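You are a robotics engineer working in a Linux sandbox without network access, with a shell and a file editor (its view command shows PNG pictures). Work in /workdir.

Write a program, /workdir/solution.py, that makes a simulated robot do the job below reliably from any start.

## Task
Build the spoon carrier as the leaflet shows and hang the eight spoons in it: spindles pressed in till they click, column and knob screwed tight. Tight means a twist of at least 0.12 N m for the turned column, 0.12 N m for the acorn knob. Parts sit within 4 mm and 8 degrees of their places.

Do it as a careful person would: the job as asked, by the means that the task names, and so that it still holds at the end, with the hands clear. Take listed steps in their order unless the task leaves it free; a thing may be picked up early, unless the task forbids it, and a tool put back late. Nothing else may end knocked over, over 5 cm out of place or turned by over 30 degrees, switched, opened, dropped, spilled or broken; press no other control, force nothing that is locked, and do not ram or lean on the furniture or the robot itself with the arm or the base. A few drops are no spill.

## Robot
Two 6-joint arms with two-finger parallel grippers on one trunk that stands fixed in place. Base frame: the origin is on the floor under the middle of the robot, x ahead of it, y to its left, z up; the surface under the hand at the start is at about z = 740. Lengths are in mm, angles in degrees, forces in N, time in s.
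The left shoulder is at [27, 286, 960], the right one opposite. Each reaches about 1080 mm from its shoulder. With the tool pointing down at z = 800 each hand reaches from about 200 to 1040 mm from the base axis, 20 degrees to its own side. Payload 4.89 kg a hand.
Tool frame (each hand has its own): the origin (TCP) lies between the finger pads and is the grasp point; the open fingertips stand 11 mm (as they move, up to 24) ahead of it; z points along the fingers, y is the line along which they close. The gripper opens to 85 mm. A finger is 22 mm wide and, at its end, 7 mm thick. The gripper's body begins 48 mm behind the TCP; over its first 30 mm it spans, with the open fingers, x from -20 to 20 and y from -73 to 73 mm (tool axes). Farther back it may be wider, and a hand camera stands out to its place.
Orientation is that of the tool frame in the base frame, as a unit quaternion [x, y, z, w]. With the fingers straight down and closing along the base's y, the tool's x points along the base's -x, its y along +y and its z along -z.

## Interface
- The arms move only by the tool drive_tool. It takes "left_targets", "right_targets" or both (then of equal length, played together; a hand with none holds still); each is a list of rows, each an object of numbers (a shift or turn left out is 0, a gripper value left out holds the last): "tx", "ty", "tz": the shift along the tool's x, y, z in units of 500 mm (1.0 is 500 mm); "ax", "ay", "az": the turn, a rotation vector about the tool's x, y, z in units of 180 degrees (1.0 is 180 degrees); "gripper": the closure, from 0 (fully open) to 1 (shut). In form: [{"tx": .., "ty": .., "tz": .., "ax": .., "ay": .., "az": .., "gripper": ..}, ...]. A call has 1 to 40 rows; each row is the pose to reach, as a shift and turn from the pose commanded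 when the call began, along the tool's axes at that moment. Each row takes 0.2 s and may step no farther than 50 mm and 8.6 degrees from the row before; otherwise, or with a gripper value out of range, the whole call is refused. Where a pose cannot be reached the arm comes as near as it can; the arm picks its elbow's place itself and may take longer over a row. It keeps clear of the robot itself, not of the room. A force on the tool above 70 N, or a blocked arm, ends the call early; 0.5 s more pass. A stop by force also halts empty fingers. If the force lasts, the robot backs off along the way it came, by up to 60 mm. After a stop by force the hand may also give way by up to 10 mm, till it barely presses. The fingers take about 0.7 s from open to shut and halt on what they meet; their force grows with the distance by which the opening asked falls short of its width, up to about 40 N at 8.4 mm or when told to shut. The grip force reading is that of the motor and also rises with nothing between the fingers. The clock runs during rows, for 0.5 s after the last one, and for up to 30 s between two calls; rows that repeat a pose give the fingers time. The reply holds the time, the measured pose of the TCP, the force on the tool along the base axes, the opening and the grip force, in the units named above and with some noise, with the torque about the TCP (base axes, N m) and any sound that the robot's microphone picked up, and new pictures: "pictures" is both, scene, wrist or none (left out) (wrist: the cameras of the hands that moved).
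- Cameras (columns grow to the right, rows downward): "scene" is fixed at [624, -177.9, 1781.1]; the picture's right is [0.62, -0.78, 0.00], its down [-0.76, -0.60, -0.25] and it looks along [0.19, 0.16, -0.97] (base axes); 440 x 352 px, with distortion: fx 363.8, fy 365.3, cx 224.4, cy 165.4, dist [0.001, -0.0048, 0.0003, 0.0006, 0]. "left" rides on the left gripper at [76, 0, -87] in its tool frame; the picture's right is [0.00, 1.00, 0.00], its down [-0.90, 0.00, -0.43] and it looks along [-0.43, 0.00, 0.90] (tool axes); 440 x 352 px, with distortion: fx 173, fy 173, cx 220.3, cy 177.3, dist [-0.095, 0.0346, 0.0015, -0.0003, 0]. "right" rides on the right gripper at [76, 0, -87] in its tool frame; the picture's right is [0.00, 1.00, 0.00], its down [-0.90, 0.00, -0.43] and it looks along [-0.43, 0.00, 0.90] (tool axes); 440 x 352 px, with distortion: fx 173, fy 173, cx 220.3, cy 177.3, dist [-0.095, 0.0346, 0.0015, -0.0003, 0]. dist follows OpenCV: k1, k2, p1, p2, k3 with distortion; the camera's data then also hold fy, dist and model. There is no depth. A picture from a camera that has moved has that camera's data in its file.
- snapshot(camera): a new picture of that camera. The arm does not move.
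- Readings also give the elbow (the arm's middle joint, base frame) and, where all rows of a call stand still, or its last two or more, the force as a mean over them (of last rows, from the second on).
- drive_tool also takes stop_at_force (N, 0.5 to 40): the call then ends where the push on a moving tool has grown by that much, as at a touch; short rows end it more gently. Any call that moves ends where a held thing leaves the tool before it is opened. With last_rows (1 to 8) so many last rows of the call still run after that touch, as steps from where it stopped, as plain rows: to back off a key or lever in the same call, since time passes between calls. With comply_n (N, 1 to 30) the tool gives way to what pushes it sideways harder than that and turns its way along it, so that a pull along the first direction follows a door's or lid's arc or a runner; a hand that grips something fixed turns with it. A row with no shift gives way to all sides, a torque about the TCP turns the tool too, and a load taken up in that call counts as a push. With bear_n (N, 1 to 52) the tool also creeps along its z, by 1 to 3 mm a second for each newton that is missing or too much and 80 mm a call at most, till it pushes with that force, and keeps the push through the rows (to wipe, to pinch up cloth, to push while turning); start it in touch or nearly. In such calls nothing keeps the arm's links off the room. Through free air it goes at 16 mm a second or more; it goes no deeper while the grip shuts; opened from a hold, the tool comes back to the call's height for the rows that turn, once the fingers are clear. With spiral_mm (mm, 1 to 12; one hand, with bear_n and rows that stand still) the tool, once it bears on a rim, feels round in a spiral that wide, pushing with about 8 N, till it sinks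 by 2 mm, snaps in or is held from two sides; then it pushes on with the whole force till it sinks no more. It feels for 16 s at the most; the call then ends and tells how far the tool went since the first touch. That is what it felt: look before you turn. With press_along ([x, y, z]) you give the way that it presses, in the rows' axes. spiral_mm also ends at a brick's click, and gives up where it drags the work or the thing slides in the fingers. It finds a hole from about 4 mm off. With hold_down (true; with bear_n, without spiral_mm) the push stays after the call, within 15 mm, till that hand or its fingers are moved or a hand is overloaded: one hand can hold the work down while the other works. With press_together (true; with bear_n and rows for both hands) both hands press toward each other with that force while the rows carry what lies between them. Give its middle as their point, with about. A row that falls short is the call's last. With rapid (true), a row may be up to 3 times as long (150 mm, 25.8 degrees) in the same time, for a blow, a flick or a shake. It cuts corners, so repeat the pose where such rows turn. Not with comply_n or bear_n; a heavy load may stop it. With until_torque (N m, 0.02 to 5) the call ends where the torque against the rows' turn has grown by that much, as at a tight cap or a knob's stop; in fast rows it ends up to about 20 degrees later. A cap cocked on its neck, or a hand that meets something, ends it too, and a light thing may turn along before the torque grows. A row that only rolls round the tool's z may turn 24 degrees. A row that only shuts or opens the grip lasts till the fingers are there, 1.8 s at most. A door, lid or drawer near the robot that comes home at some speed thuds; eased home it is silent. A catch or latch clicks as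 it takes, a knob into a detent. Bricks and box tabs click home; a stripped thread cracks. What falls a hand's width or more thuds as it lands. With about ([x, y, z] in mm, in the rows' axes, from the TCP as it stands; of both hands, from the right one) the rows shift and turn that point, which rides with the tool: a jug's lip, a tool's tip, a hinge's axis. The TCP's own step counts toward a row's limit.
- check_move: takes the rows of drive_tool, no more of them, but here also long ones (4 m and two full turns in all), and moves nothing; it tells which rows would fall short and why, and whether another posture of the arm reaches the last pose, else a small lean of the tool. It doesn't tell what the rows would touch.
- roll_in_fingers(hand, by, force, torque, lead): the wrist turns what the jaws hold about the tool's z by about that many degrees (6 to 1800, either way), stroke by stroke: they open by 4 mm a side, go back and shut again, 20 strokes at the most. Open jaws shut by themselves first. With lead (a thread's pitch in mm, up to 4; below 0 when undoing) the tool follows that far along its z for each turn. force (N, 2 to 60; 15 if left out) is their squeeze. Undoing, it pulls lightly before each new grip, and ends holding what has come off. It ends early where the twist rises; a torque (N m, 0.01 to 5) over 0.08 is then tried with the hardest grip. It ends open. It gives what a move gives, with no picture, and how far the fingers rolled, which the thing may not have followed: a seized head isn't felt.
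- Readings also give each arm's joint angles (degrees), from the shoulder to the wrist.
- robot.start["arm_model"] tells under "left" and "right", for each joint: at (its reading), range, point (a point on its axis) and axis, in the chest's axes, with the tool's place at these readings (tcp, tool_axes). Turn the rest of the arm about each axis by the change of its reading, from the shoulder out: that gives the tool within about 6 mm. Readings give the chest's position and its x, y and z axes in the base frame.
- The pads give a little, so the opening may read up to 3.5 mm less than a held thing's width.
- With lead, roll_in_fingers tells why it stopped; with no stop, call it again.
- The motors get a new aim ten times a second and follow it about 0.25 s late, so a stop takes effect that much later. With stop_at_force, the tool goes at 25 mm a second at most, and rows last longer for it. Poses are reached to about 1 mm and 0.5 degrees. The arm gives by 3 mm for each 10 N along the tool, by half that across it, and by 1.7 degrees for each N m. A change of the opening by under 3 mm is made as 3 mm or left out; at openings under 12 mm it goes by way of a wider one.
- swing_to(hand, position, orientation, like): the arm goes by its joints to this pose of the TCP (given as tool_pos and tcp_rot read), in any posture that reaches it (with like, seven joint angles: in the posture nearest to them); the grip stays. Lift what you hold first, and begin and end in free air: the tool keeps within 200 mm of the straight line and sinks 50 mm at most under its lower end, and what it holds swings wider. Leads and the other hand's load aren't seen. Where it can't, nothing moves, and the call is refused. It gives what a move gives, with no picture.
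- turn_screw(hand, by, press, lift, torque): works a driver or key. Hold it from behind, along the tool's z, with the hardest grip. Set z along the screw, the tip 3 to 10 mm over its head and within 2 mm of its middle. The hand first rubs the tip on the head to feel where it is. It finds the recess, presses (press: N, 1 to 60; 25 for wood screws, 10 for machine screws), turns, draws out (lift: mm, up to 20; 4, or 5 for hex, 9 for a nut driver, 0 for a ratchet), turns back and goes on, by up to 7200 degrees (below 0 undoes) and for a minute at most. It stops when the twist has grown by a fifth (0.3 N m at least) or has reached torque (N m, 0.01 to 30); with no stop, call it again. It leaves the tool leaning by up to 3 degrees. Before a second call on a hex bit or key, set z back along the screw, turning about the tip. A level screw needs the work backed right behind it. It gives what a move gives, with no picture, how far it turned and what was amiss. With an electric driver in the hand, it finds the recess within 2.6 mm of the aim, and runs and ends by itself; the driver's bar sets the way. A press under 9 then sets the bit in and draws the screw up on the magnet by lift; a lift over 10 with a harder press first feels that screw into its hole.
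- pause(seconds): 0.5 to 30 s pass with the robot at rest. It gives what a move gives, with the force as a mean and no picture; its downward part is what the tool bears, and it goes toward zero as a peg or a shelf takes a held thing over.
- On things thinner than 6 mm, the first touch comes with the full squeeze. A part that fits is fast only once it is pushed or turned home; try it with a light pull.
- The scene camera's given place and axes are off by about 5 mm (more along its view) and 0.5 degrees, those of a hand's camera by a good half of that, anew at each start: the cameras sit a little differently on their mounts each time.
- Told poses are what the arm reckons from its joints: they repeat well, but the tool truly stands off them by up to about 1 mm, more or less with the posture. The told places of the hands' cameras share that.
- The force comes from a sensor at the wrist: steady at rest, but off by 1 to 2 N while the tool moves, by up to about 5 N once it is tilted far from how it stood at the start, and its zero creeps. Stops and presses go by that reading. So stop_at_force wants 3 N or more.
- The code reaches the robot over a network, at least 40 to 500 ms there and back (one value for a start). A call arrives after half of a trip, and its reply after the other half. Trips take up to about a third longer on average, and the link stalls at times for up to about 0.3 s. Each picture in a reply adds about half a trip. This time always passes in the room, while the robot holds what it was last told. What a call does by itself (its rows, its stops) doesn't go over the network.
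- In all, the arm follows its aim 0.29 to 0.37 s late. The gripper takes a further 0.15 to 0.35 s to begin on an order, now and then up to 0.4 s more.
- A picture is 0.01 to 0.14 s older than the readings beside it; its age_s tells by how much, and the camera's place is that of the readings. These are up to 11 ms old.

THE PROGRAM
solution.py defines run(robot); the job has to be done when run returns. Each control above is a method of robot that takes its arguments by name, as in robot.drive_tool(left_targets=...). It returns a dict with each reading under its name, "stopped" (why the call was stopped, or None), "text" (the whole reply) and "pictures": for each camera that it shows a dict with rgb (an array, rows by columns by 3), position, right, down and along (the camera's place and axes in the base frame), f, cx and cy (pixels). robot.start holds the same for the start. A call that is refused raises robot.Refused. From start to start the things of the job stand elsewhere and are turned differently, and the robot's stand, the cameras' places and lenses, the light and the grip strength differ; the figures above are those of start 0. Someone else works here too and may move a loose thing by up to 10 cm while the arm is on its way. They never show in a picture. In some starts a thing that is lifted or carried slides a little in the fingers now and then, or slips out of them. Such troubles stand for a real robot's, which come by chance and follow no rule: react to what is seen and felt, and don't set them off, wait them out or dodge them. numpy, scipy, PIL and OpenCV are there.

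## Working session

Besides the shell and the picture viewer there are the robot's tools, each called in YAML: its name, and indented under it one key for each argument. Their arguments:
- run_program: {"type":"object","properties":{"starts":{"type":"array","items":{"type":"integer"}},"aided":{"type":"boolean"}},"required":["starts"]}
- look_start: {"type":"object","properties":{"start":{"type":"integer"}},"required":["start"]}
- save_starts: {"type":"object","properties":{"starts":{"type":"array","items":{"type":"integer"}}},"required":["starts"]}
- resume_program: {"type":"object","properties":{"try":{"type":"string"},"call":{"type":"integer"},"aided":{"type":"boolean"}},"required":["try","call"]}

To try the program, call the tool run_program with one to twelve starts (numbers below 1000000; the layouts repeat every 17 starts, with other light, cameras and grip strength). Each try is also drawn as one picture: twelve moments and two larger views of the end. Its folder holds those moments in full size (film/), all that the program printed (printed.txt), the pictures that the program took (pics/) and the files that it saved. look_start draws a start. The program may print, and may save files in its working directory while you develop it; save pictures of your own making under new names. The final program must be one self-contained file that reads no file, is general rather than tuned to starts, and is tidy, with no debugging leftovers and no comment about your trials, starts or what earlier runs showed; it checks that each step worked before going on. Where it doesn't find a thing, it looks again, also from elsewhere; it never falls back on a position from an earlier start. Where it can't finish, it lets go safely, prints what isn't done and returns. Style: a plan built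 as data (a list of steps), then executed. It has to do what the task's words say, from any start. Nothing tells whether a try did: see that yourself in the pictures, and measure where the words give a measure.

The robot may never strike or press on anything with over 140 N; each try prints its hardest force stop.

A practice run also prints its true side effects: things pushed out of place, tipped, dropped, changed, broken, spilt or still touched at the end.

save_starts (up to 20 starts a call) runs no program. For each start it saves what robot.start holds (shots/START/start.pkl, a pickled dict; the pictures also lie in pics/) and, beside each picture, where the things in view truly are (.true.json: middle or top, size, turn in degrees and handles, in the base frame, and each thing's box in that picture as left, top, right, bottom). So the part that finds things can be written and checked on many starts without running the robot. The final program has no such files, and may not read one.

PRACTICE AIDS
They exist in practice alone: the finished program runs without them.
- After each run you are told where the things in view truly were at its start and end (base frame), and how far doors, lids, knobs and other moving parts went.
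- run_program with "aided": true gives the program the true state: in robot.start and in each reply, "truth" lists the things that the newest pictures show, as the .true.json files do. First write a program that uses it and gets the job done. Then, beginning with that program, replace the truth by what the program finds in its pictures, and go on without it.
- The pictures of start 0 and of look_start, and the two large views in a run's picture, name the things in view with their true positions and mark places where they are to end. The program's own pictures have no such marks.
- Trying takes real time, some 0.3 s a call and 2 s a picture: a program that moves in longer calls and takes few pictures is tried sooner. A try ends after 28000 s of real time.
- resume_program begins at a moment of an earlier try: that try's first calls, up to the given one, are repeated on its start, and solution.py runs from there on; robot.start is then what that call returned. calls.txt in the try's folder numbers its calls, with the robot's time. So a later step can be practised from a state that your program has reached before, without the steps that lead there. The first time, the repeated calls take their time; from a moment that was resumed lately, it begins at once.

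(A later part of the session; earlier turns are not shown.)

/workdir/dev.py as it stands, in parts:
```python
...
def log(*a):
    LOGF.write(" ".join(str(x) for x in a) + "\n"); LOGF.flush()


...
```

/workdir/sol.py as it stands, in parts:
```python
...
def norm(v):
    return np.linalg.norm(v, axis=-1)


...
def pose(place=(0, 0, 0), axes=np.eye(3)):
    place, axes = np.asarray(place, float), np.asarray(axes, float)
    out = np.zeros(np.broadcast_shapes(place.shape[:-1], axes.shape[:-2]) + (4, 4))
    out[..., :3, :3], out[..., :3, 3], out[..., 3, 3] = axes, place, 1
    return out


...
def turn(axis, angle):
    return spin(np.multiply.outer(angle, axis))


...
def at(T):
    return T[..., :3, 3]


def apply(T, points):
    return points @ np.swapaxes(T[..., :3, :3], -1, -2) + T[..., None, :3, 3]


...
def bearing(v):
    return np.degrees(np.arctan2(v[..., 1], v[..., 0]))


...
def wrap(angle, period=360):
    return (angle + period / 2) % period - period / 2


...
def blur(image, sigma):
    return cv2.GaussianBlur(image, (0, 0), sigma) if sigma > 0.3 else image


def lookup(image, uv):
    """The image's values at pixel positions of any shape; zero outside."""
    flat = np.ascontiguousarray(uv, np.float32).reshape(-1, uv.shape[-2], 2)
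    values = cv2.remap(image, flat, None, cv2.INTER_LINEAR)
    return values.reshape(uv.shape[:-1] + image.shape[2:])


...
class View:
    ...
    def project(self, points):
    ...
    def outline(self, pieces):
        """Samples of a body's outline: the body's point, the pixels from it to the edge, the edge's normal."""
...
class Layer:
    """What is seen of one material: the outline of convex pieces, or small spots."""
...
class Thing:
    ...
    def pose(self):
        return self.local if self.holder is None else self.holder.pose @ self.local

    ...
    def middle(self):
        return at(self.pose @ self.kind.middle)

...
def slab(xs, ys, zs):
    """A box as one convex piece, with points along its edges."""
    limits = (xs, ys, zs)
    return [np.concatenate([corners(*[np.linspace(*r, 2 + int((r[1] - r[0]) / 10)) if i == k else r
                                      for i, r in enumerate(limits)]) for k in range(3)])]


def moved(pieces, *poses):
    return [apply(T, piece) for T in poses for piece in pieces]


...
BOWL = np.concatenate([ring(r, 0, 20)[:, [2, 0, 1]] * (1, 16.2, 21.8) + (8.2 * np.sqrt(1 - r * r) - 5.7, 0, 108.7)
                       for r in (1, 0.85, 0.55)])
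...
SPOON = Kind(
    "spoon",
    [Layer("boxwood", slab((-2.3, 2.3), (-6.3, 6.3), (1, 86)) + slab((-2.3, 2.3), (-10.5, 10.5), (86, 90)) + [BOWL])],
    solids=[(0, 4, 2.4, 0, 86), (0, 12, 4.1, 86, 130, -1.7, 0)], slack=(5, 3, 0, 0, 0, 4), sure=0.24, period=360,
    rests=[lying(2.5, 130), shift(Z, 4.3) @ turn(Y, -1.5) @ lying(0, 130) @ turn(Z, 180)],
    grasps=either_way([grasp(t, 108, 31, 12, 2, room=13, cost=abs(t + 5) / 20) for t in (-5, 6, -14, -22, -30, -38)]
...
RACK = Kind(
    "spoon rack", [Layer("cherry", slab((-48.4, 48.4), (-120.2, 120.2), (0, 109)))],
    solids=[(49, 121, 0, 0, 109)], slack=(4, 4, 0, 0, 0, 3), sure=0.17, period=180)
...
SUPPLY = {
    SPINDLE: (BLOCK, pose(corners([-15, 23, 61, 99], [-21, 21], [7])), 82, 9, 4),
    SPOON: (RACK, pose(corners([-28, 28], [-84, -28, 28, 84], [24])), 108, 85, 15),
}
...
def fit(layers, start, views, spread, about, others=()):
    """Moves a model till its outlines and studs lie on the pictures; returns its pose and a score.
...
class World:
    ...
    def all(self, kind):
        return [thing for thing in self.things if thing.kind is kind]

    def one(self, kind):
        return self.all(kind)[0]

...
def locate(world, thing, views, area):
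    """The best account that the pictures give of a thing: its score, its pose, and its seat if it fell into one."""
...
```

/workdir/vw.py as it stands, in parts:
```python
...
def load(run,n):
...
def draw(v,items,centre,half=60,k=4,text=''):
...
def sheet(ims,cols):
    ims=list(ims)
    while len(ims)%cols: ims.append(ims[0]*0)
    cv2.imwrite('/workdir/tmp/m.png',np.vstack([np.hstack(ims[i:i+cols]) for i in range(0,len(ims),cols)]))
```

View /workdir/tmp/m.png

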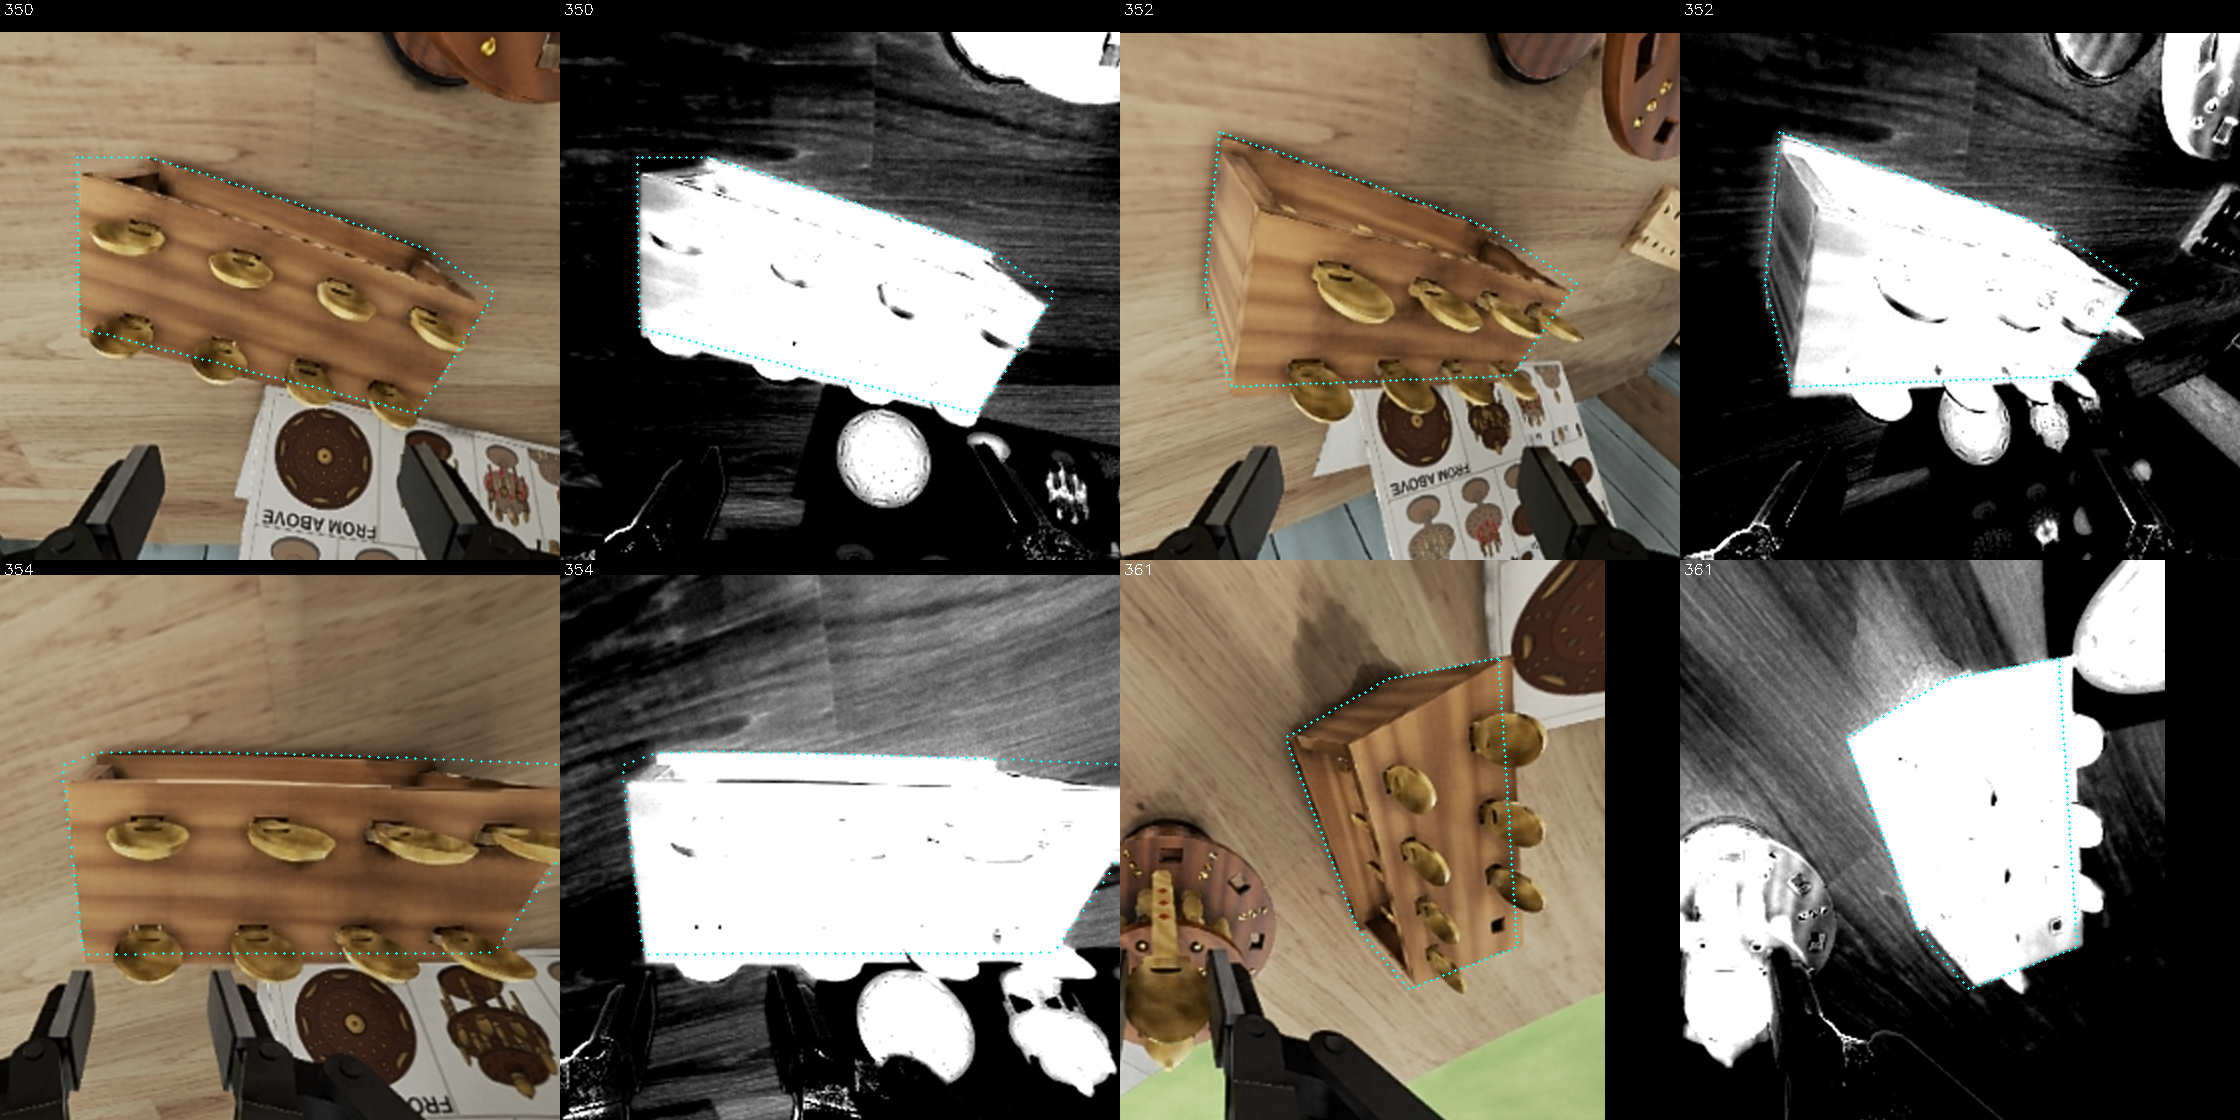

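```bash
cd /workdir; cat > tmp/q2.py <<'E'
import glob,re,numpy as np
for name in ('spoon rack','spindle block'):
    out=[]
    for f in sorted(glob.glob('runs/0[2-4]*/log.txt')):
        for l in open(f):
            m=re.match(rf'FIND {name} ([\d.]+) moved.*kid err \[([^\]]*)\]',l)
            if m:
                e=np.array(m.group(2).split(),float);out.append((np.hypot(*e[:2]),f[5:-8],float(m.group(1)),e))
    d=np.array([o[0] for o in out]);print(name,len(d),np.percentile(d,[50,80,90,95,98,100]).round(1))
    for o in sorted(out,key=lambda o:-o[0])[:14]: print('  ',round(o[0],1),o[1:])
E
python tmp/q2.py; cat x1.py; grep -n "kid" dev.py | head
```

```text
spoon rack 89 [1.6 2.3 3.  4.1 6.  7. ]
   7.0 ('049_start151', 0.26, array([-5.9,  3.7,  0.2]))
   6.5 ('040_start5089', 0.29, array([-5. ,  4.2,  0.2]))
   5.8 ('049_start156', 0.29, array([-5.1,  2.8,  0.2]))
   5.8 ('049_start157', 0.34, array([-0.1,  5.8,  0.2]))
   4.2 ('033_start100', 0.34, array([-0.2,  4.2,  0.2]))
   4.0 ('049_start155', 0.39, array([-3. ,  2.7,  0.2]))
   3.5 ('033_start104', 0.37, array([0.8, 3.4, 0.2]))
   3.2 ('049_start149', 0.31, array([ 3.2, -0.4,  0.2]))
   3.1 ('033_start105', 0.36, array([-1.8,  2.5,  0.2]))
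   3.0 ('029_start78', 0.41, array([ 3., -0.,  0.]))
   3.0 ('033_start95', 0.41, array([2.8, 1. , 0.3]))
   2.9 ('032_start93', 0.39, array([1.6, 2.4, 0. ]))
   2.7 ('029_start78', 0.42, array([2.7, 0.2, 0. ]))
   2.6 ('049_start112', 0.51, array([1.1, 2.4, 0.3]))
spindle block 159 [  1.4  56.7  81.8 205.5 307.  357.1]
   357.1 ('032_start85', 0.58, array([ 232.2,  271.3, -108.5]))
   353.9 ('032_start85', 0.58, array([ 230.8,  268.3, -108.5]))
   319.4 ('040_start5061', 0.4, array([ 187.9,  258.3, -108.5]))
   307.2 ('034_start111', 0.47, array([ 213.9,  220.5, -108.5]))
   306.0 ('034_start111', 0.55, array([ 212.6,  220.1, -108.5]))
   297.6 ('032_start83', 0.61, array([ 135. ,  265.2, -108.5]))
   287.7 ('032_start88', 0.3, array([ 172.2,  230.5, -108.5]))
   223.2 ('034_start118', 0.49, array([124.1, 185.5,  35.5]))
   203.6 ('032_start83', 0.68, array([202.5, -21. ,  35.5]))
   165.5 ('034_start110', 0.51, array([149.2,  71.7,  35.5]))
   161.0 ('034_start113', 0.56, array([144.7, -70.7,  35.5]))
   153.8 ('032_start83', 0.68, array([149.6,  35.6,  35.5]))
   148.3 ('034_start111', 0.45, array([145.7, -27.4,  35.5]))
   100.6 ('034_start109', 0.6, array([ 83.8, -55.7,  28.5]))
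from vw import *
import time
# the real survey / locate / confirm, on saved pictures; GAIN=a,b,c simulates other cameras
def degrade(pic):
    g=os.environ.get('GAIN'); im=pic['rgb'].astype(np.float32)
    if os.environ.get('BLUR'): im=blur(im,float(os.environ['BLUR']))
    if g: im=im*np.array(eval(g))*degrade.k
    if g or os.environ.get('NOISE'): im=im+np.random.normal(0,float(os.environ.get('NOISE',1)),im.shape)
    return dict(pic,rgb=im.clip(0,255).round().astype(np.uint8))
for run in sys.argv[1:]:
    ns = calls(run)[:8]; raw = [load(run, n)[0] for n in ns]
    vs = []; info=[]
    for h in HANDS:
        if not [v for v in raw if v.hand==h]: continue
        degrade.k=1/level(rd(run),h)
        arm=Arm(type('r',(),dict(start=None)),h,None)
        own = [View(degrade(v.picture),v.tool,85,arm.trim,arm.table_colour) for v in raw if v.hand == h][:4]
        try: vs += arm.calibrated(own)
        except Trouble as t: info+=[t]
        info+=[arm.table_colour.round(),(arm.trim*[1,1,1,10,10,10])]
    sol.overview = lambda c: vs
    class C: world = World()
    try: survey(C)
    except Trouble as t: print(run,t,*info); continue
    w = C.world; out = []
    truth = [t for v in raw for t in v.truth]
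    for th in w.things:
        c = [t for t in truth if t['name'] == TRUE_NAME.get(th.kind.name)]
        if c and (th.holder is None or th is w.all(th.kind)[0]): out.append(f"{th.kind.name[:5]} {min(norm(th.middle - t['centre']) for t in c):.0f}")
    print(run, *out, *info)
    if run == sys.argv[1]:
        for k in (KNOB, BLOCK, SPOON, SPINDLE, SLOTTED):
            th = w.one(k); r = locate(w, th, vs[:3], np.repeat(th.middle[:2], 2) + (-140, 140, -140, 140)); print(k.name, round(r[0],2), confirm(w, th.root, vs[0]),end='; ')
        print()
61:        kids = [t for t in CELL.world.things if t.holder is thing]
62:        return "kid " + error(kids[0]) if kids else ""
```

```bash
cd /workdir; for d in runs/049*; do echo "== $d $(grep -c 'SETTLE False' $d/log.txt) false settles"; grep -h "TROUBLE" $d/log.txt | cut -c1-120 | sort | uniq -c; grep -h "TWIST" $d/log.txt | cut -c1-100 | tr '\n' ' '; echo; done; tail -30 tmp/rl1.txt | cut -c1-200 | grep -v "^While" | tail -5; grep -n -B12 FAIL tmp/rl1.txt | head -3 | cut -c1-300; cat rl.py | head -70
```

```text
== runs/049_start112 11 false settles
      1 TROUBLE the knob didn't go into its place < <module> run attempt screw_on mount carry place
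TWIST True TWIST True 
== runs/049_start147 7 false settles
TWIST True TWIST True 
== runs/049_start148 9 false settles
      1 TROUBLE the column didn't go into its place < <module> run attempt screw_on mount carry place
      1 TROUBLE the column slipped out of the fingers < place settle2 settle lower feel drive call
      1 TROUBLE the foot slipped out of the fingers < carry pick2 pick line arrive drive call
TWIST True TWIST True 
== runs/049_start149 0 false settles
      1 TROUBLE the fingers didn't close properly on the slotted wheel < run attempt mount carry pick2 pick close_on
TWIST True TWIST True 
== runs/049_start150 4 false settles
TWIST True TWIST True 
== runs/049_start151 63 false settles
     10 TROUBLE the spoon didn't go into its place < _run_code <module> run attempt mount carry place
TWIST True TWIST True 
== runs/049_start152 0 false settles
TWIST True TWIST True 
== runs/049_start153 4 false settles
      1 TROUBLE the small wheel isn't where it was < <module> run attempt set_foot carry pick2 pick
TWIST True TWIST True 
== runs/049_start154 3 false settles
TWIST True TWIST True 
== runs/049_start155 5 false settles
TWIST True TWIST True 
== runs/049_start156 10 false settles
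      1 TROUBLE the fingers didn't close properly on the spoon < run attempt mount carry pick2 pick close_on
      1 TROUBLE the spindle slipped out of the fingers < mount carry place travel arrive drive call
TWIST True TWIST True 
== runs/049_start157 36 false settles
      1 TROUBLE the spoon didn't go into its place < _run_code <module> run attempt mount carry place
TWIST True TWIST True 
179 OK [684.  72.] 2172s 79pics cpu98 foo>:r4/0/0 kno>:l28/2/2 kno>:l8/0/0 col>:l53/3/2 col:l4/0/0 slo:l0/0/0 spi:l0/0/0 spi:l0/0/0 spi:l0/0/0 spi:l0/0/0 spi:l0/0/0 spi:l0/0/0 spi:l0/0/0 spi:l3/1/2 sm
180 OK [692. -16.] 2082s 66pics cpu32 sma>:l0/0/0 foo>:r0/0/0 kno>:l5/0/0 col:l5/0/0 slo:l0/0/0 spi:l0/0/0 spi:l0/0/0 spi:l0/0/0 spi:l0/0/0 spi:l0/0/0 spi:l0/0/0 spi:l0/0/0 spi:l3/1/2 sma:l0/0/0 kno:l
181 OK [684. -56.] 2133s 73pics cpu76 col>:r4/0/0 foo>:l5/1/0 kno>:l11/1/1 kno>:l8/0/0 col:r4/0/0 slo:l0/0/0 spi:l1/0/0 spi:l0/0/0 spi:l0/0/0 spi:l0/0/0 spi:l0/0/0 spi:l1/0/0 spi:l1/0/0 spi:l3/1/2 sma
182 OK [684. 112.] 2088s 71pics cpu71 col>:l4/0/0 kno>:l8/0/0 foo>:l0/0/0 kno>:l8/0/0 col:l4/0/0 slo:l0/0/0 spi:l1/0/0 spi:l0/0/0 spi:l0/0/0 spi:l0/0/0 spi:l0/0/0 spi:l3/1/1 spi:l1/0/0 spi:l3/1/2 sma:
183 OK [684. 120.] 2094s 70pics cpu52 sma>:l0/0/0 kno>:l7/0/0 foo>:l4/1/0 kno>:l8/1/1 col:l5/0/0 slo:l0/0/0 spi:l1/0/0 spi:l0/0/0 spi:l0/0/0 spi:l0/0/0 spi:l0/0/0 spi:l1/0/0 spi:l1/0/0 spi:l3/1/2 sma:
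18-158 OK [692.  72.] 2116s 68pics cpu47 kno>:l9/0/1 foo>:l4/0/0 kno>:l5/0/0 col:l21/2/2 slo:l0/0/0 spi:l0/0/0 spi:l0/0/0 spi:l0/0/0 spi:l0/0/0 spi:l0/0/0 spi:l0/0/0 spi:l0/0/0 spi:l3/1/2 sma:l0/0/0 kno:r0/0/0 spo:r0/3/1 spo:r0/3/1 spo:r3/1/1 spo:l2/4/2 spo:r3/1/1 spo:r9/1/1 spo:l8/2/2 spo:r3/1/1
19-159 OK [684. 136.] 2211s 83pics cpu84 sma>:l0/0/0 foo>:r0/0/0 kno>:r25/4/2 kno>:r8/0/0 col:l20/2/2 slo:l0/0/0 spi:l0/0/0 spi:l0/0/0 spi:l0/0/0 spi:l0/0/0 spi:l0/0/0 spi:l1/0/0 spi:l1/0/0 spi:l3/1/2 sma:l0/0/0 kno:r0/0/0 spo:r0/3/1 spo:r0/3/0 spo:r4/3/2 spo:r9/1/1 spo:r9/1/1 spo:l3/0/2 spo:l3/0/2 
20-160 While trying to stand the knob ready: no hand gets at the knob.
"""random layouts for kinematic dry runs"""
import fake,sys,pickle
from sol import *
K={k.name:k for k in (LEAFLET,RACK,BLOCK,SLOTTED,SMALL,FOOT,COLUMN,KNOB)}
W=pickle.load(open('tmp/worlds.pkl','rb'))
def gaps(w):
    th=[Thing(K[n],T) for n,T in w]
    out={}
    for i,a in enumerate(th):
        p=apply(a.pose,a.kind.points).copy();p[:,2]=TABLE+5
        out[a.kind.name]=[round(float(distance([b],p,200).min())) for b in th[:i]]
    return out
def make(seed,gap=24):
    r=np.random.default_rng(seed);U=r.uniform
    while True:
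        th=[]
        def put(kind,f):
            for _ in range(60):
                t=Thing(kind,f());p=apply(t.pose,kind.points).copy()
                if kind is LEAFLET: th.append(t);return True
                p[:,2]=TABLE+5
                lf=th[0];l=apply(inverse(pose(at(lf.pose))@turn(Z,bearing(lf.pose[:3,1])-90)),p)
                if ((l[:,0]>-gap)&(np.abs(l[:,1])<210+gap)).any(): continue
                if p[:,0].min()>606 and distance(th[1:],p,200).min()>gap and all(distance([t],np.c_[apply(o.pose,o.kind.points)[:,:2],np.full(len(o.kind.points),TABLE+5)],200).min()>gap for o in th[1:]): th.append(t);return True
        P=lambda x,y,yaw:pose((U(*x),U(*y),TABLE))@turn(Z,U(*yaw))
        if (put(LEAFLET,lambda:P((970,1120),(-90,230),(-15,15))@LEAFLET.rests[0]) and put(RACK,lambda:P((740,930),(-370,-70),(-30,35)))
            and put(BLOCK,lambda:P((860,950),(160,400),(60,120))) and put(SLOTTED,lambda:P((690,770),(260,580),(0,45)))
            and put(SMALL,lambda:P((660,870),(-50,280),(0,45))) and put(FOOT,lambda:P((670,1010),(-310,130),(0,1)))
            and put(COLUMN,lambda:P((640,1040),(-100,570),(0,360))@COLUMN.rests[0]) and put(KNOB,lambda:P((660,1000),(-430,230),(0,360))@KNOB.rests[1])):
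            return [(t.kind.name,t.pose) for t in th]
if __name__=='__main__':
    if sys.argv[1]=='gaps':
        for i in range(17): print(i,gaps(W[i][:-1]), at(W[i][6][1]@COLUMN.middle).round(), slant(W[i][7][1][:3,2]).round())
    else:
        for s in range(int(sys.argv[1]),int(sys.argv[2])):
            print(s,end=' ');fake.dry(make(s),W[0][-1][1])
```

```bash
cd /workdir; awk '/^STEP 15 /,/SETTLE/' runs/049_start151/log.txt | cut -c1-150 | head -30; sed -n 1,140p dev.py
```

```text
STEP 15 hang spoon 1 call 347 cpu 67
  348 1038s r drive 10  [ 887.6 -133.9  973.6] lean9 F [-0.4 -0.7  0. ] Tz-0.01 gap 43.2
  349 1040s r drive 1  [ 887.7 -133.7  973.5] lean9 F [-0.4 -0.2 -0.1] Tz-0.01 gap 85.1
  350 look
  351 1042s r drive 6  [ 855.1 -222.1  948.6] lean36 F [ 0.5 -1.9  1.1] Tz0.11 gap 85.1
  352 look
  locate spoon rack [ 875.9 -131.8  794.5] tilt 0 0.26 
FIND spoon rack 0.26 moved [-5.5  2.4  0. ] 0.1deg kid err [-5.9  3.7  0.2] tilt 0/0 yaw -17,0/-107.0 xz 0.0
PICK spoon right grasp 0 [ 878.7 -220.3  829.2] -> [742.5  32.1 778.5] slotted wheel
  353 1046s r drive 11  [ 875.5 -219.7  928.2] lean5 F [-0.6 -0.6  0.1] Tz-0.03 gap 44.0
  354 look
CONFIRM spoon rack [0.25] moved [0. 0. 0.] 0.0deg kid err [-5.9  3.7  0.2] tilt 0/0 yaw -17,0/-107.0 xz 0.0
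  355 1048s r drive 2  [ 876.7 -219.1  923.3] lean5 F [-0.2 -0.4  0.1] Tz0.01 gap 44.0
  356 1050s r drive 11 {'stop_at_force': 7} [ 879.6 -220.7  884.4] lean5 F [ 0.  -0.6  0.1] Tz0.00 gap 44.0
  357 1052s r drive 1  [ 879.7 -220.7  884.5] lean5 F [ 0.1 -0.6  0.3] Tz0.00 gap 30.7
  358 1055s r drive 9  [ 879.2 -220.9  992.4] lean5 F [-0.3 -0.3 -1.2] Tz-0.03 gap 30.7
  359 1060s r drive 21  [ 749.5   16.  1072.6] lean15 F [ 0.1 -1.8  0.2] Tz0.05 gap 30.7
  360 1062s r drive 7  [ 742.2   31.3 1005. ] lean5 F [-0.2 -0.4 -0.7] Tz0.01 gap 30.7
  361 look
CONFIRM slotted wheel [0.77] moved [-0.6 -0.   0. ] 1.5deg err [-0.1  2.5  0.5] tilt 0/0 dyaw -0.0
  362 1064s r drive 2  [ 742.8   30.5 1005.3] lean5 F [-0.3 -0.2 -0.6] Tz0.01 gap 30.7
  363 1065s r drive 2  [741.6  30.3 996.4] lean5 F [-0.6 -0.1 -0.5] Tz0.00 gap 30.7
  364 1067s r drive 21 {'stop_at_force': 4} [741.6  30.1 983.8] lean5 F [-0.2 -0.6  0.7] Tz0.00 gap 30.7 STOP stopped in row 8 (right hand): the force
SETTLE False [-0.8  0.1 84.8]


# ================================================================ DEVELOPMENT WRAPPER
import pickle, time, traceback, os, contextlib, io
np.set_printoptions(precision=1, suppress=True, linewidth=200)
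LOGF = None
STATE = dict(n=0, truth=None, clock=0)
TRUE_NAME = {"foot": "round foot", "column": "turned column", "knob": "acorn knob", "slotted wheel": "slotted wheel",
             "small wheel": "small wheel", "spindle": "turned spindle", "spoon": "boxwood spoon"}
KINDS = {k.name: k for k in (LEAFLET, RACK, BLOCK, SLOTTED, SMALL, FOOT, COLUMN, KNOB, SPINDLE, SPOON)}


def log(*a):
    LOGF.write(" ".join(str(x) for x in a) + "\n"); LOGF.flush()


class Capped(Exception): pass


class Proxy:
    def __init__(s, robot):
        s.r, s.start, s.Refused = robot, robot.start, robot.Refused

    def __getattr__(s, name):
        def f(**k):
            STATE["n"] += 1
            try:
                rep = getattr(s.r, name)(**k)
            except s.r.Refused as e:
                log(" ", STATE["n"], name, "REFUSED", e); raise
            h = k.get("hand") or k.get("camera") or ("left" if "left_targets" in k else "right")
            if rep.get("truth") is not None: STATE["truth"] = rep["truth"]
            opt = {a: b for a, b in k.items() if "targets" not in a and a not in ("hand", "camera")}
            rows = k.get(h + "_targets")
            if name != "snapshot":
                q = Rotation.from_quat(rep[h + "_tcp_rot"]).as_matrix()
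                log(" ", STATE["n"], f"{rep['clock']:.0f}s", h[0], name[:5], len(rows) if rows else "", opt or "", np.array(rep[h + "_tool_pos"]),
                    f"lean{slant(-q[:, 2]):.0f}", "F", np.array(rep[h + "_wrist_force"]), f"Tz{rep[h + '_ft_torque'][2]:.2f}", "gap", rep[h + "_finger_gap"],
                    *(["STOP", rep["stopped"]] if rep["stopped"] else []), *(["HEARD", rep["heard"]] if rep.get("heard") else []),
                    *(["rolled", rep.get("fingers rolled")] if name == "roll_in_fingers" else []))
                STATE["clock"] = rep["clock"]
                if rep["clock"] > CAP: raise Capped()
                extra = [l for l in rep["text"].split("\n") if l.split(":")[0] not in rep and "joints allow" not in l and l != rep["stopped"] and not l.startswith("stopped")]
                extra += [f"{a}={b}" for a, b in rep.items() if not a.startswith(("left_", "right_", "chest")) and a not in ("text", "pictures", "clock", "stopped", "truth", "heard", "fingers rolled", "strokes") and "joints allow" not in a and not a.startswith("stopped in")]
                if extra: log("     TEXT", extra)
            return rep
        return f


def dump_world(world):
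    ix = lambda h: None if h is None else world.things.index(h) if isinstance(h, Thing) else h.name
    return dict(things=[(t.kind.name, t.local.copy(), ix(t.holder), t.lost, False, t.pose.copy()) for t in world.things],
                front=world.front, site=world.site)


def error(thing):
    tr = STATE["truth"]
    if not tr: return ""
    tr = tr["things"] if isinstance(tr, dict) else tr
    if thing.kind in (BLOCK, RACK):
        kids = [t for t in CELL.world.things if t.holder is thing]
        return "kid " + error(kids[0]) if kids else ""
    c = [t for t in tr if t["name"] == TRUE_NAME.get(thing.kind.name)]
    if not c: return "(no truth)"
    t = min(c, key=lambda t: norm(thing.middle - t["centre"]))
    out = f"err {thing.middle - t['centre']} tilt {slant(thing.pose[:3, 2]):.0f}/{t['tilt']}"
    if thing.kind is SPOON: out += f" yaw {bearing(thing.pose[:3, 0]):.0f},{bearing(thing.pose[:3, 2]):.0f}/{t['yaw']} xz {thing.pose[2, 0]:.1f}"
    if thing.kind.period == 45: out += f" dyaw {wrap(bearing(thing.pose[:3, 0]) - t['yaw'], 45):.1f}"
    return out


def instrument():
    g = globals()
    _look, _fit = Arm.look, fit
    scores = []

    def look(arm):
        v = _look(arm)
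        pickle.dump(dict(pic={k: x for k, x in v.picture.items() if k != "rgb"}, png=cv2.imencode(".png", v.picture["rgb"])[1], hand=arm.name, tool=v.tool, gap=arm.gap, trim=arm.trim,
                         colour=arm.table_colour, truth=STATE["truth"], world=dump_world(arm.world)), open(f"v{STATE['n']:04d}.pkl", "wb"))
        log(" ", STATE["n"], "look")
        return v
    Arm.look = look

    def fit2(*a, **k):
        r = _fit(*a, **k); scores.append(round(r[1], 2)); return r
    g["fit"] = fit2

    def traced(name, thing_of, show_scores=True):
        f = g[name]

        def w(*a, **k):
            th = thing_of(*a); before = th.pose.copy(); scores.clear()
            try:
                return f(*a, **k)
            finally:
                d = inverse(before) @ th.pose
                log(name.upper(), th.kind.name, scores if show_scores else max(scores or [0]), "moved", th.middle - at(before @ th.kind.middle),
                    f"{norm(rotation_vector(d)):.1f}deg", error(th))
        g[name] = w
    traced("confirm", lambda w, t, *a: t)
    traced("find", lambda c, t, *a: t, False)
    _locate = locate

    def locate2(w, th, *a):
        r = _locate(w, th, *a); log("  locate", th.kind.name, at(r[1] @ th.kind.middle), f"tilt {slant(r[1][:3, 2]):.0f} {r[0]:.2f}", "seat" if r[2] else "")
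        if th.kind is SPOON and th.holder is None: log("    facing", "down" if r[1][2, 0] > .5 else "up" if r[1][2, 0] < -.5 else "side")
        pass; return r
    g["locate"] = locate2
    _pick = pick

    def pick2(arm, m):
        log("PICK", m.part.kind.name, arm.name, "grasp", [x is m.grasp for x in m.part.kind.grasps].index(True), m.part.middle, "->", at(m.seat.pose), m.seat.holder and m.seat.holder.kind.name)
        return _pick(arm, m)
    g["pick"] = pick2
    _settle = settle

    def settle2(arm, tool, seat):
        r = _settle(arm, tool, seat); log("SETTLE", r, at(arm.pose) - at(tool)); return r
    g["settle"] = settle2
    _drag = drag

    def drag2(cell, part):
        before = part.middle; log("DRAG", part.kind.name, before); _drag(cell, part); log("DRAGGED to", part.middle)
    g["drag"] = drag2
    _twist = twist

    def twist2(*a):
        r = _twist(*a); log("TWIST", r); return r
    g["twist"] = twist2
    _init = Trouble.__init__

    def init(s, *a):
        _init(s, *a); log("TROUBLE", *a, "<", " ".join(f.name for f in traceback.extract_stack()[-8:-1] if f.name not in ("w", "f")))
    Trouble.__init__ = init


def dropper(cell, seed):
    """practice only: opens the fingers at a random moment of chosen carries, to exercise the recovery"""
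    rng = np.random.default_rng(seed)
```

```bash
cd /workdir; export OMP_NUM_THREADS=1; cat > k1.py <<'E'
"""dataset of rack measurements: (run, view numbers of find, view numbers of confirms, true pose)"""
from vw import *
import re
def cases():
    out=[]
    for f in sorted(glob.glob('runs/0[2-4]*/log.txt')):
        run=f[5:-8];looks=[];L=open(f).read().split('\n');cur=None
        for l in L:
            m=re.match(r'\s+(\d+) look',l)
            if m: looks.append(int(m.group(1)))
            if l.startswith('FIND spoon rack') and 'kid err' in l: cur=(run,looks[-2:],[]);out.append(cur)
            if l.startswith('CONFIRM spoon rack') and cur: cur[2].append(looks[-1])
    return out
def truth(v,rack):
    sp=[t for t in v.truth if t['name']=='boxwood spoon' and abs(t['centre'][2]-829)<2 and t['tilt']<2]
    if len(sp)<3: return None
    yaw=np.median([wrap(t['yaw']+90-bearing(rack.pose[:3,0]),180) for t in sp])
    T=rack.pose@turn(Z,yaw);P=apply(T,at(SUPPLY[SPOON][1])+[-.0,0,65.2]);C=np.array([t['centre'] for t in sp])
    d=C-P[cKDTree(P).query(C)[1]]
    return pose(np.median(d,0)*(1,1,0))@T
if __name__=='__main__':
    cs=cases();good=[]
    for run,fv,cv in cs:
        try: v,w,_=load(run,fv[-1])
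        except Exception as e: print(run,e);continue
        T=truth(v,w.one(RACK))
        if T is None: print(run,'no truth');continue
        good.append((run,fv,cv,T))
    pickle.dump(good,open('tmp/racks.pkl','wb'));print(len(good))
E
python k1.py; cat > tmp/q.py <<'E'
from vw import *
G=pickle.load(open('tmp/racks.pkl','rb'))
ims=[]
for run,fv,cv,T in G:
    if run not in ('049_start151','049_start157','040_start5089','049_start156'): continue
    for n in fv:
        v,w,_=load(run,n)
        Ls=[Layer('boxwood',moved([BOWL],*SUPPLY[SPOON][1]))]
        ims.append(draw(v,[(RACK.layers,T),(Ls,T)],at(T)+80*Z,120,2,f'{run} {n}'))
        m=(np.clip(v.maps['boxwood']*.77+.23,0,1)*255).astype(np.uint8);v.picture=dict(v.picture,rgb=np.dstack([m]*3))
        ims.append(draw(v,[],at(T)+80*Z,120,2,n))
sheet(ims[:16],4)
E
python tmp/q.py
```

```text
029_start70 no truth
029_start70 no truth
029_start72 no truth
032_start90 no truth
049_start156 no truth
84
```

View /workdir/tmp/m.png

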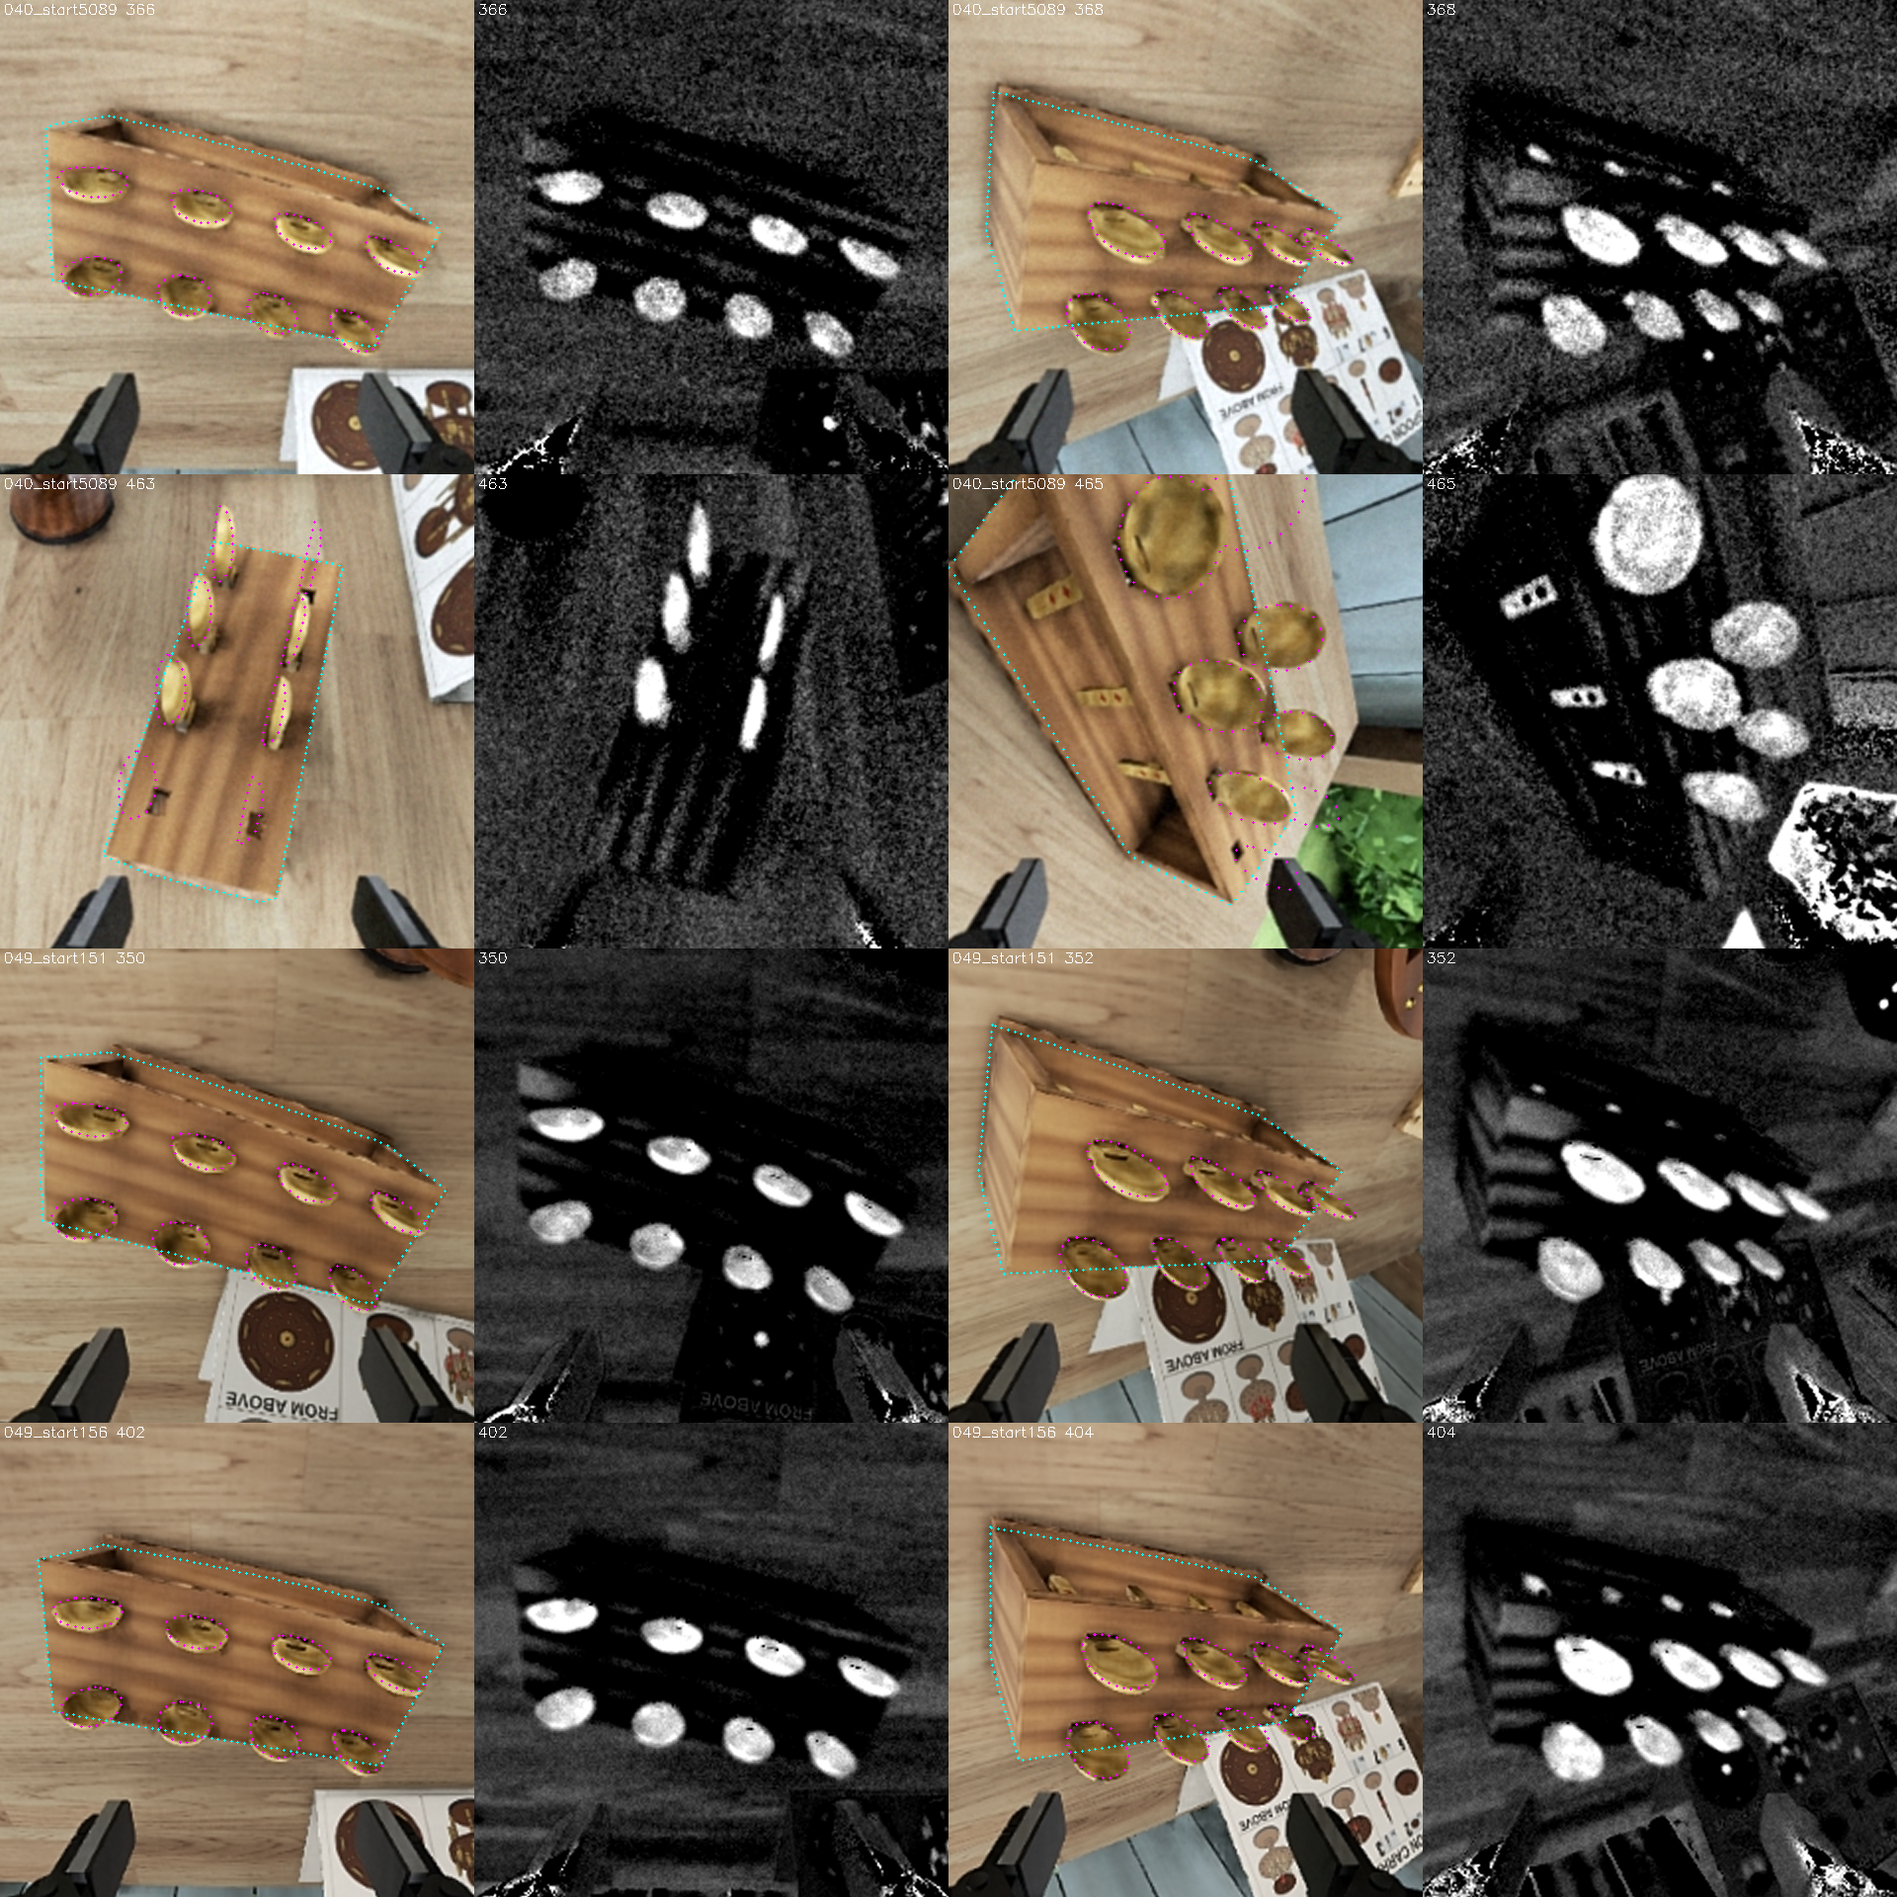

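```bash
cd /workdir; export OMP_NUM_THREADS=1; cat > k2.py <<'E'
from vw import *
G=pickle.load(open('tmp/racks.pkl','rb'))
D=[]
for run,fv,cv,T in G[::3]:
    for n in fv+cv[:1]:
        v,w,_=load(run,n);D.append((v,T,[s for s in w.all(SPOON) if s.holder is w.one(RACK)],w))
def sc(pieces):
    out=[]
    for v,T,sp,w in D:
        P,o,nn=v.outline(moved(pieces,T));uv=v.project(P)+o
        seen=(lookup(v.open,uv[None])[0]>.9)
        im=blur(v.maps['cherry'],1.0)
        if seen.sum()>10: out.append((lookup(im,(uv-1.3*nn)[None])[0]-lookup(im,(uv+1.3*nn)[None])[0])[seen].mean())
    return np.mean(out)
def model(p):
    a,b,h,A,B,H,t,wa,wb=p
    return slab((-a,a),(-b,b),(H-t,H))+slab((-A,A),(-B,B),(0,h))+slab((-wa,wa),(-wb,wb),(0,H-t))
p=np.array([48.4,120.2,8,55,121,109,6,48.4,120.2]);print(sc(RACK.pieces),sc(model(p)))
for it in range(2):
  for i in (3,4,2,0,1,5,7,8):
    c=[(sc(model(p+np.eye(9)[i]*d)),d) for d in (-4,-2,-1,0,1,2,4)]
    p=p+np.eye(9)[i]*max(c)[1];print(i,p[i],[round(x[0],3) for x in c])
print(p)
E
time python k2.py
```

```text
0.30057585 0.3631124
3 55.0 [np.float32(0.323), np.float32(0.353), np.float32(0.363), np.float32(0.363), np.float32(0.355), np.float32(0.342), np.float32(0.317)]
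4 120.0 [np.float32(0.361), np.float32(0.363), np.float32(0.363), np.float32(0.363), np.float32(0.363), np.float32(0.363), np.float32(0.36)]
2 12.0 [np.float32(0.362), np.float32(0.362), np.float32(0.363), np.float32(0.363), np.float32(0.364), np.float32(0.364), np.float32(0.364)]
0 48.4 [np.float32(0.301), np.float32(0.329), np.float32(0.353), np.float32(0.364), np.float32(0.342), np.float32(0.303), np.float32(0.238)]
1 120.2 [np.float32(0.316), np.float32(0.342), np.float32(0.357), np.float32(0.364), np.float32(0.355), np.float32(0.334), np.float32(0.296)]
5 109.0 [np.float32(0.278), np.float32(0.333), np.float32(0.354), np.float32(0.364), np.float32(0.358), np.float32(0.34), np.float32(0.281)]
7 46.4 [np.float32(0.361), np.float32(0.368), np.float32(0.368), np.float32(0.364), np.float32(0.356), np.float32(0.339), np.float32(0.285)]
8 121.2 [np.float32(0.359), np.float32(0.365), np.float32(0.367), np.float32(0.368), np.float32(0.369), np.float32(0.363), np.float32(0.348)]
3 55.0 [np.float32(0.329), np.float32(0.36), np.float32(0.369), np.float32(0.369), np.float32(0.361), np.float32(0.348), np.float32(0.322)]
4 119.0 [np.float32(0.367), np.float32(0.369), np.float32(0.369), np.float32(0.369), np.float32(0.368), np.float32(0.367), np.float32(0.365)]
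2 12.0 [np.float32(0.368), np.float32(0.369), np.float32(0.369), np.float32(0.369), np.float32(0.369), np.float32(0.369), np.float32(0.369)]
0 48.4 [np.float32(0.266), np.float32(0.327), np.float32(0.36), np.float32(0.369), np.float32(0.346), np.float32(0.307), np.float32(0.241)]
1 120.2 [np.float32(0.329), np.float32(0.35), np.float32(0.362), np.float32(0.369), np.float32(0.36), np.float32(0.339), np.float32(0.302)]
5 109.0 [np.float32(0.284), np.float32(0.339), np.float32(0.36), np.float32(0.369), np.float32(0.364), np.float32(0.346), np.float32(0.287)]
7 46.4 [np.float32(0.355), np.float32(0.364), np.float32(0.368), np.float32(0.369), np.float32(0.367), np.float32(0.361), np.float32(0.335)]
8 121.2 [np.float32(0.362), np.float32(0.368), np.float32(0.369), np.float32(0.369), np.float32(0.364), np.float32(0.357), np.float32(0.339)]
[ 48.4 120.2  12.   55.  119.  109.    6.   46.4 121.2]
real	0m18.472s
user	0m17.555s
sys	0m0.751s
```

```bash
cd /workdir; export OMP_NUM_THREADS=1; cat > k3.py <<'E'
from vw import *
G=pickle.load(open('tmp/racks.pkl','rb'))[int(sys.argv[1])::2]
old=RACK.layers[0].pieces
new=slab((-48.4,48.4),(-120.2,120.2),(0,109))+slab((-54.5,54.5),(-120,120),(0,10))
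R=[]
def err(T,Tt):
    P=at(SUPPLY[SPOON][1]);d=(apply(T,P)-apply(Tt,P))@Tt[:3,:3]
    return d[np.argmax(norm(d)),:2]
for run,fv,cv,Tt in G:
    vs=[load(run,n)[0] for n in fv];w=load(run,fv[-1])[1];rack=w.one(RACK);row=[]
    area=np.repeat(rack.middle[:2],2)+(-140,140,-140,140)
    for pieces in (old,new):
        RACK.layers[0].pieces=pieces
        s,T,_=locate(w,rack,vs,area);row.append(err(T,Tt))
    def refine(w,T,vs,own,sp=(3,3,0,0,0,1.5)):
        rack=w.one(RACK)
        L=Layer('boxwood',moved([BOWL],*[p.local for p in w.things if p.holder is rack]))
        others=[o for o in w.things if o.root is not rack]
        return fit([L]+own,T,vs,sp,pose(at(T)),others)
    T1,s1=refine(w,T,vs,[]);row.append(err(T1,Tt))
    T2,s2=refine(w,T,vs,RACK.layers);row.append(err(T2,Tt))
    cs=[]
    for n in cv[:1]:
        v,w2,_=load(run,n);T3,s3=refine(w2,T2,[v],RACK.layers);row.append(err(T3,Tt))
    if len(row)==5: R.append((run,row,s,s1,s2,s3))
pickle.dump(R,open(f'tmp/k3_{sys.argv[1]}.pkl','wb'))
E
(python k3.py 0 & python k3.py 1; wait); cat > tmp/q.py <<'E'
import pickle,numpy as np
np.set_printoptions(precision=1,suppress=True,linewidth=170)
R=sum([pickle.load(open(f'tmp/k3_{i}.pkl','rb')) for i in (0,1)],[])
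E=np.array([r[1] for r in R])
for i,n in enumerate(['old','new','bowls','both','confirm']):
    d=np.hypot(*E[:,i].T);print(n,np.percentile(d,[50,80,90,95,100]),'mean',E[:,i].mean(0),'sd',E[:,i].std(0), R[d.argmax()][0])
print((np.percentile([r[2:] for r in R],[0,5,50],axis=0)*100))
E
python tmp/q.py
```

```text
old [2.1 2.9 3.6 4.3 8.1] mean [0.2 0.7] sd [2.1 1.4] 049_start151
new [2.  2.7 3.2 3.4 6.9] mean [0.4 0.7] sd [1.5 1.5] 049_start157
bowls [2.9 3.8 4.3 4.5 5. ] mean [2.5 0.3] sd [1.1 1.2] 033_start104
both [2.5 3.3 3.8 4.1 4.7] mean [2.  0.5] sd [1.2 1.2] 033_start104
confirm [2.6 3.6 4.1 4.4 5.1] mean [2.3 0.5] sd [1.1 1.2] 033_start106
[[36.7 44.4 36.5 31.1]
 [38.6 47.8 37.4 36.6]
 [45.4 55.4 44.5 45.5]]
```

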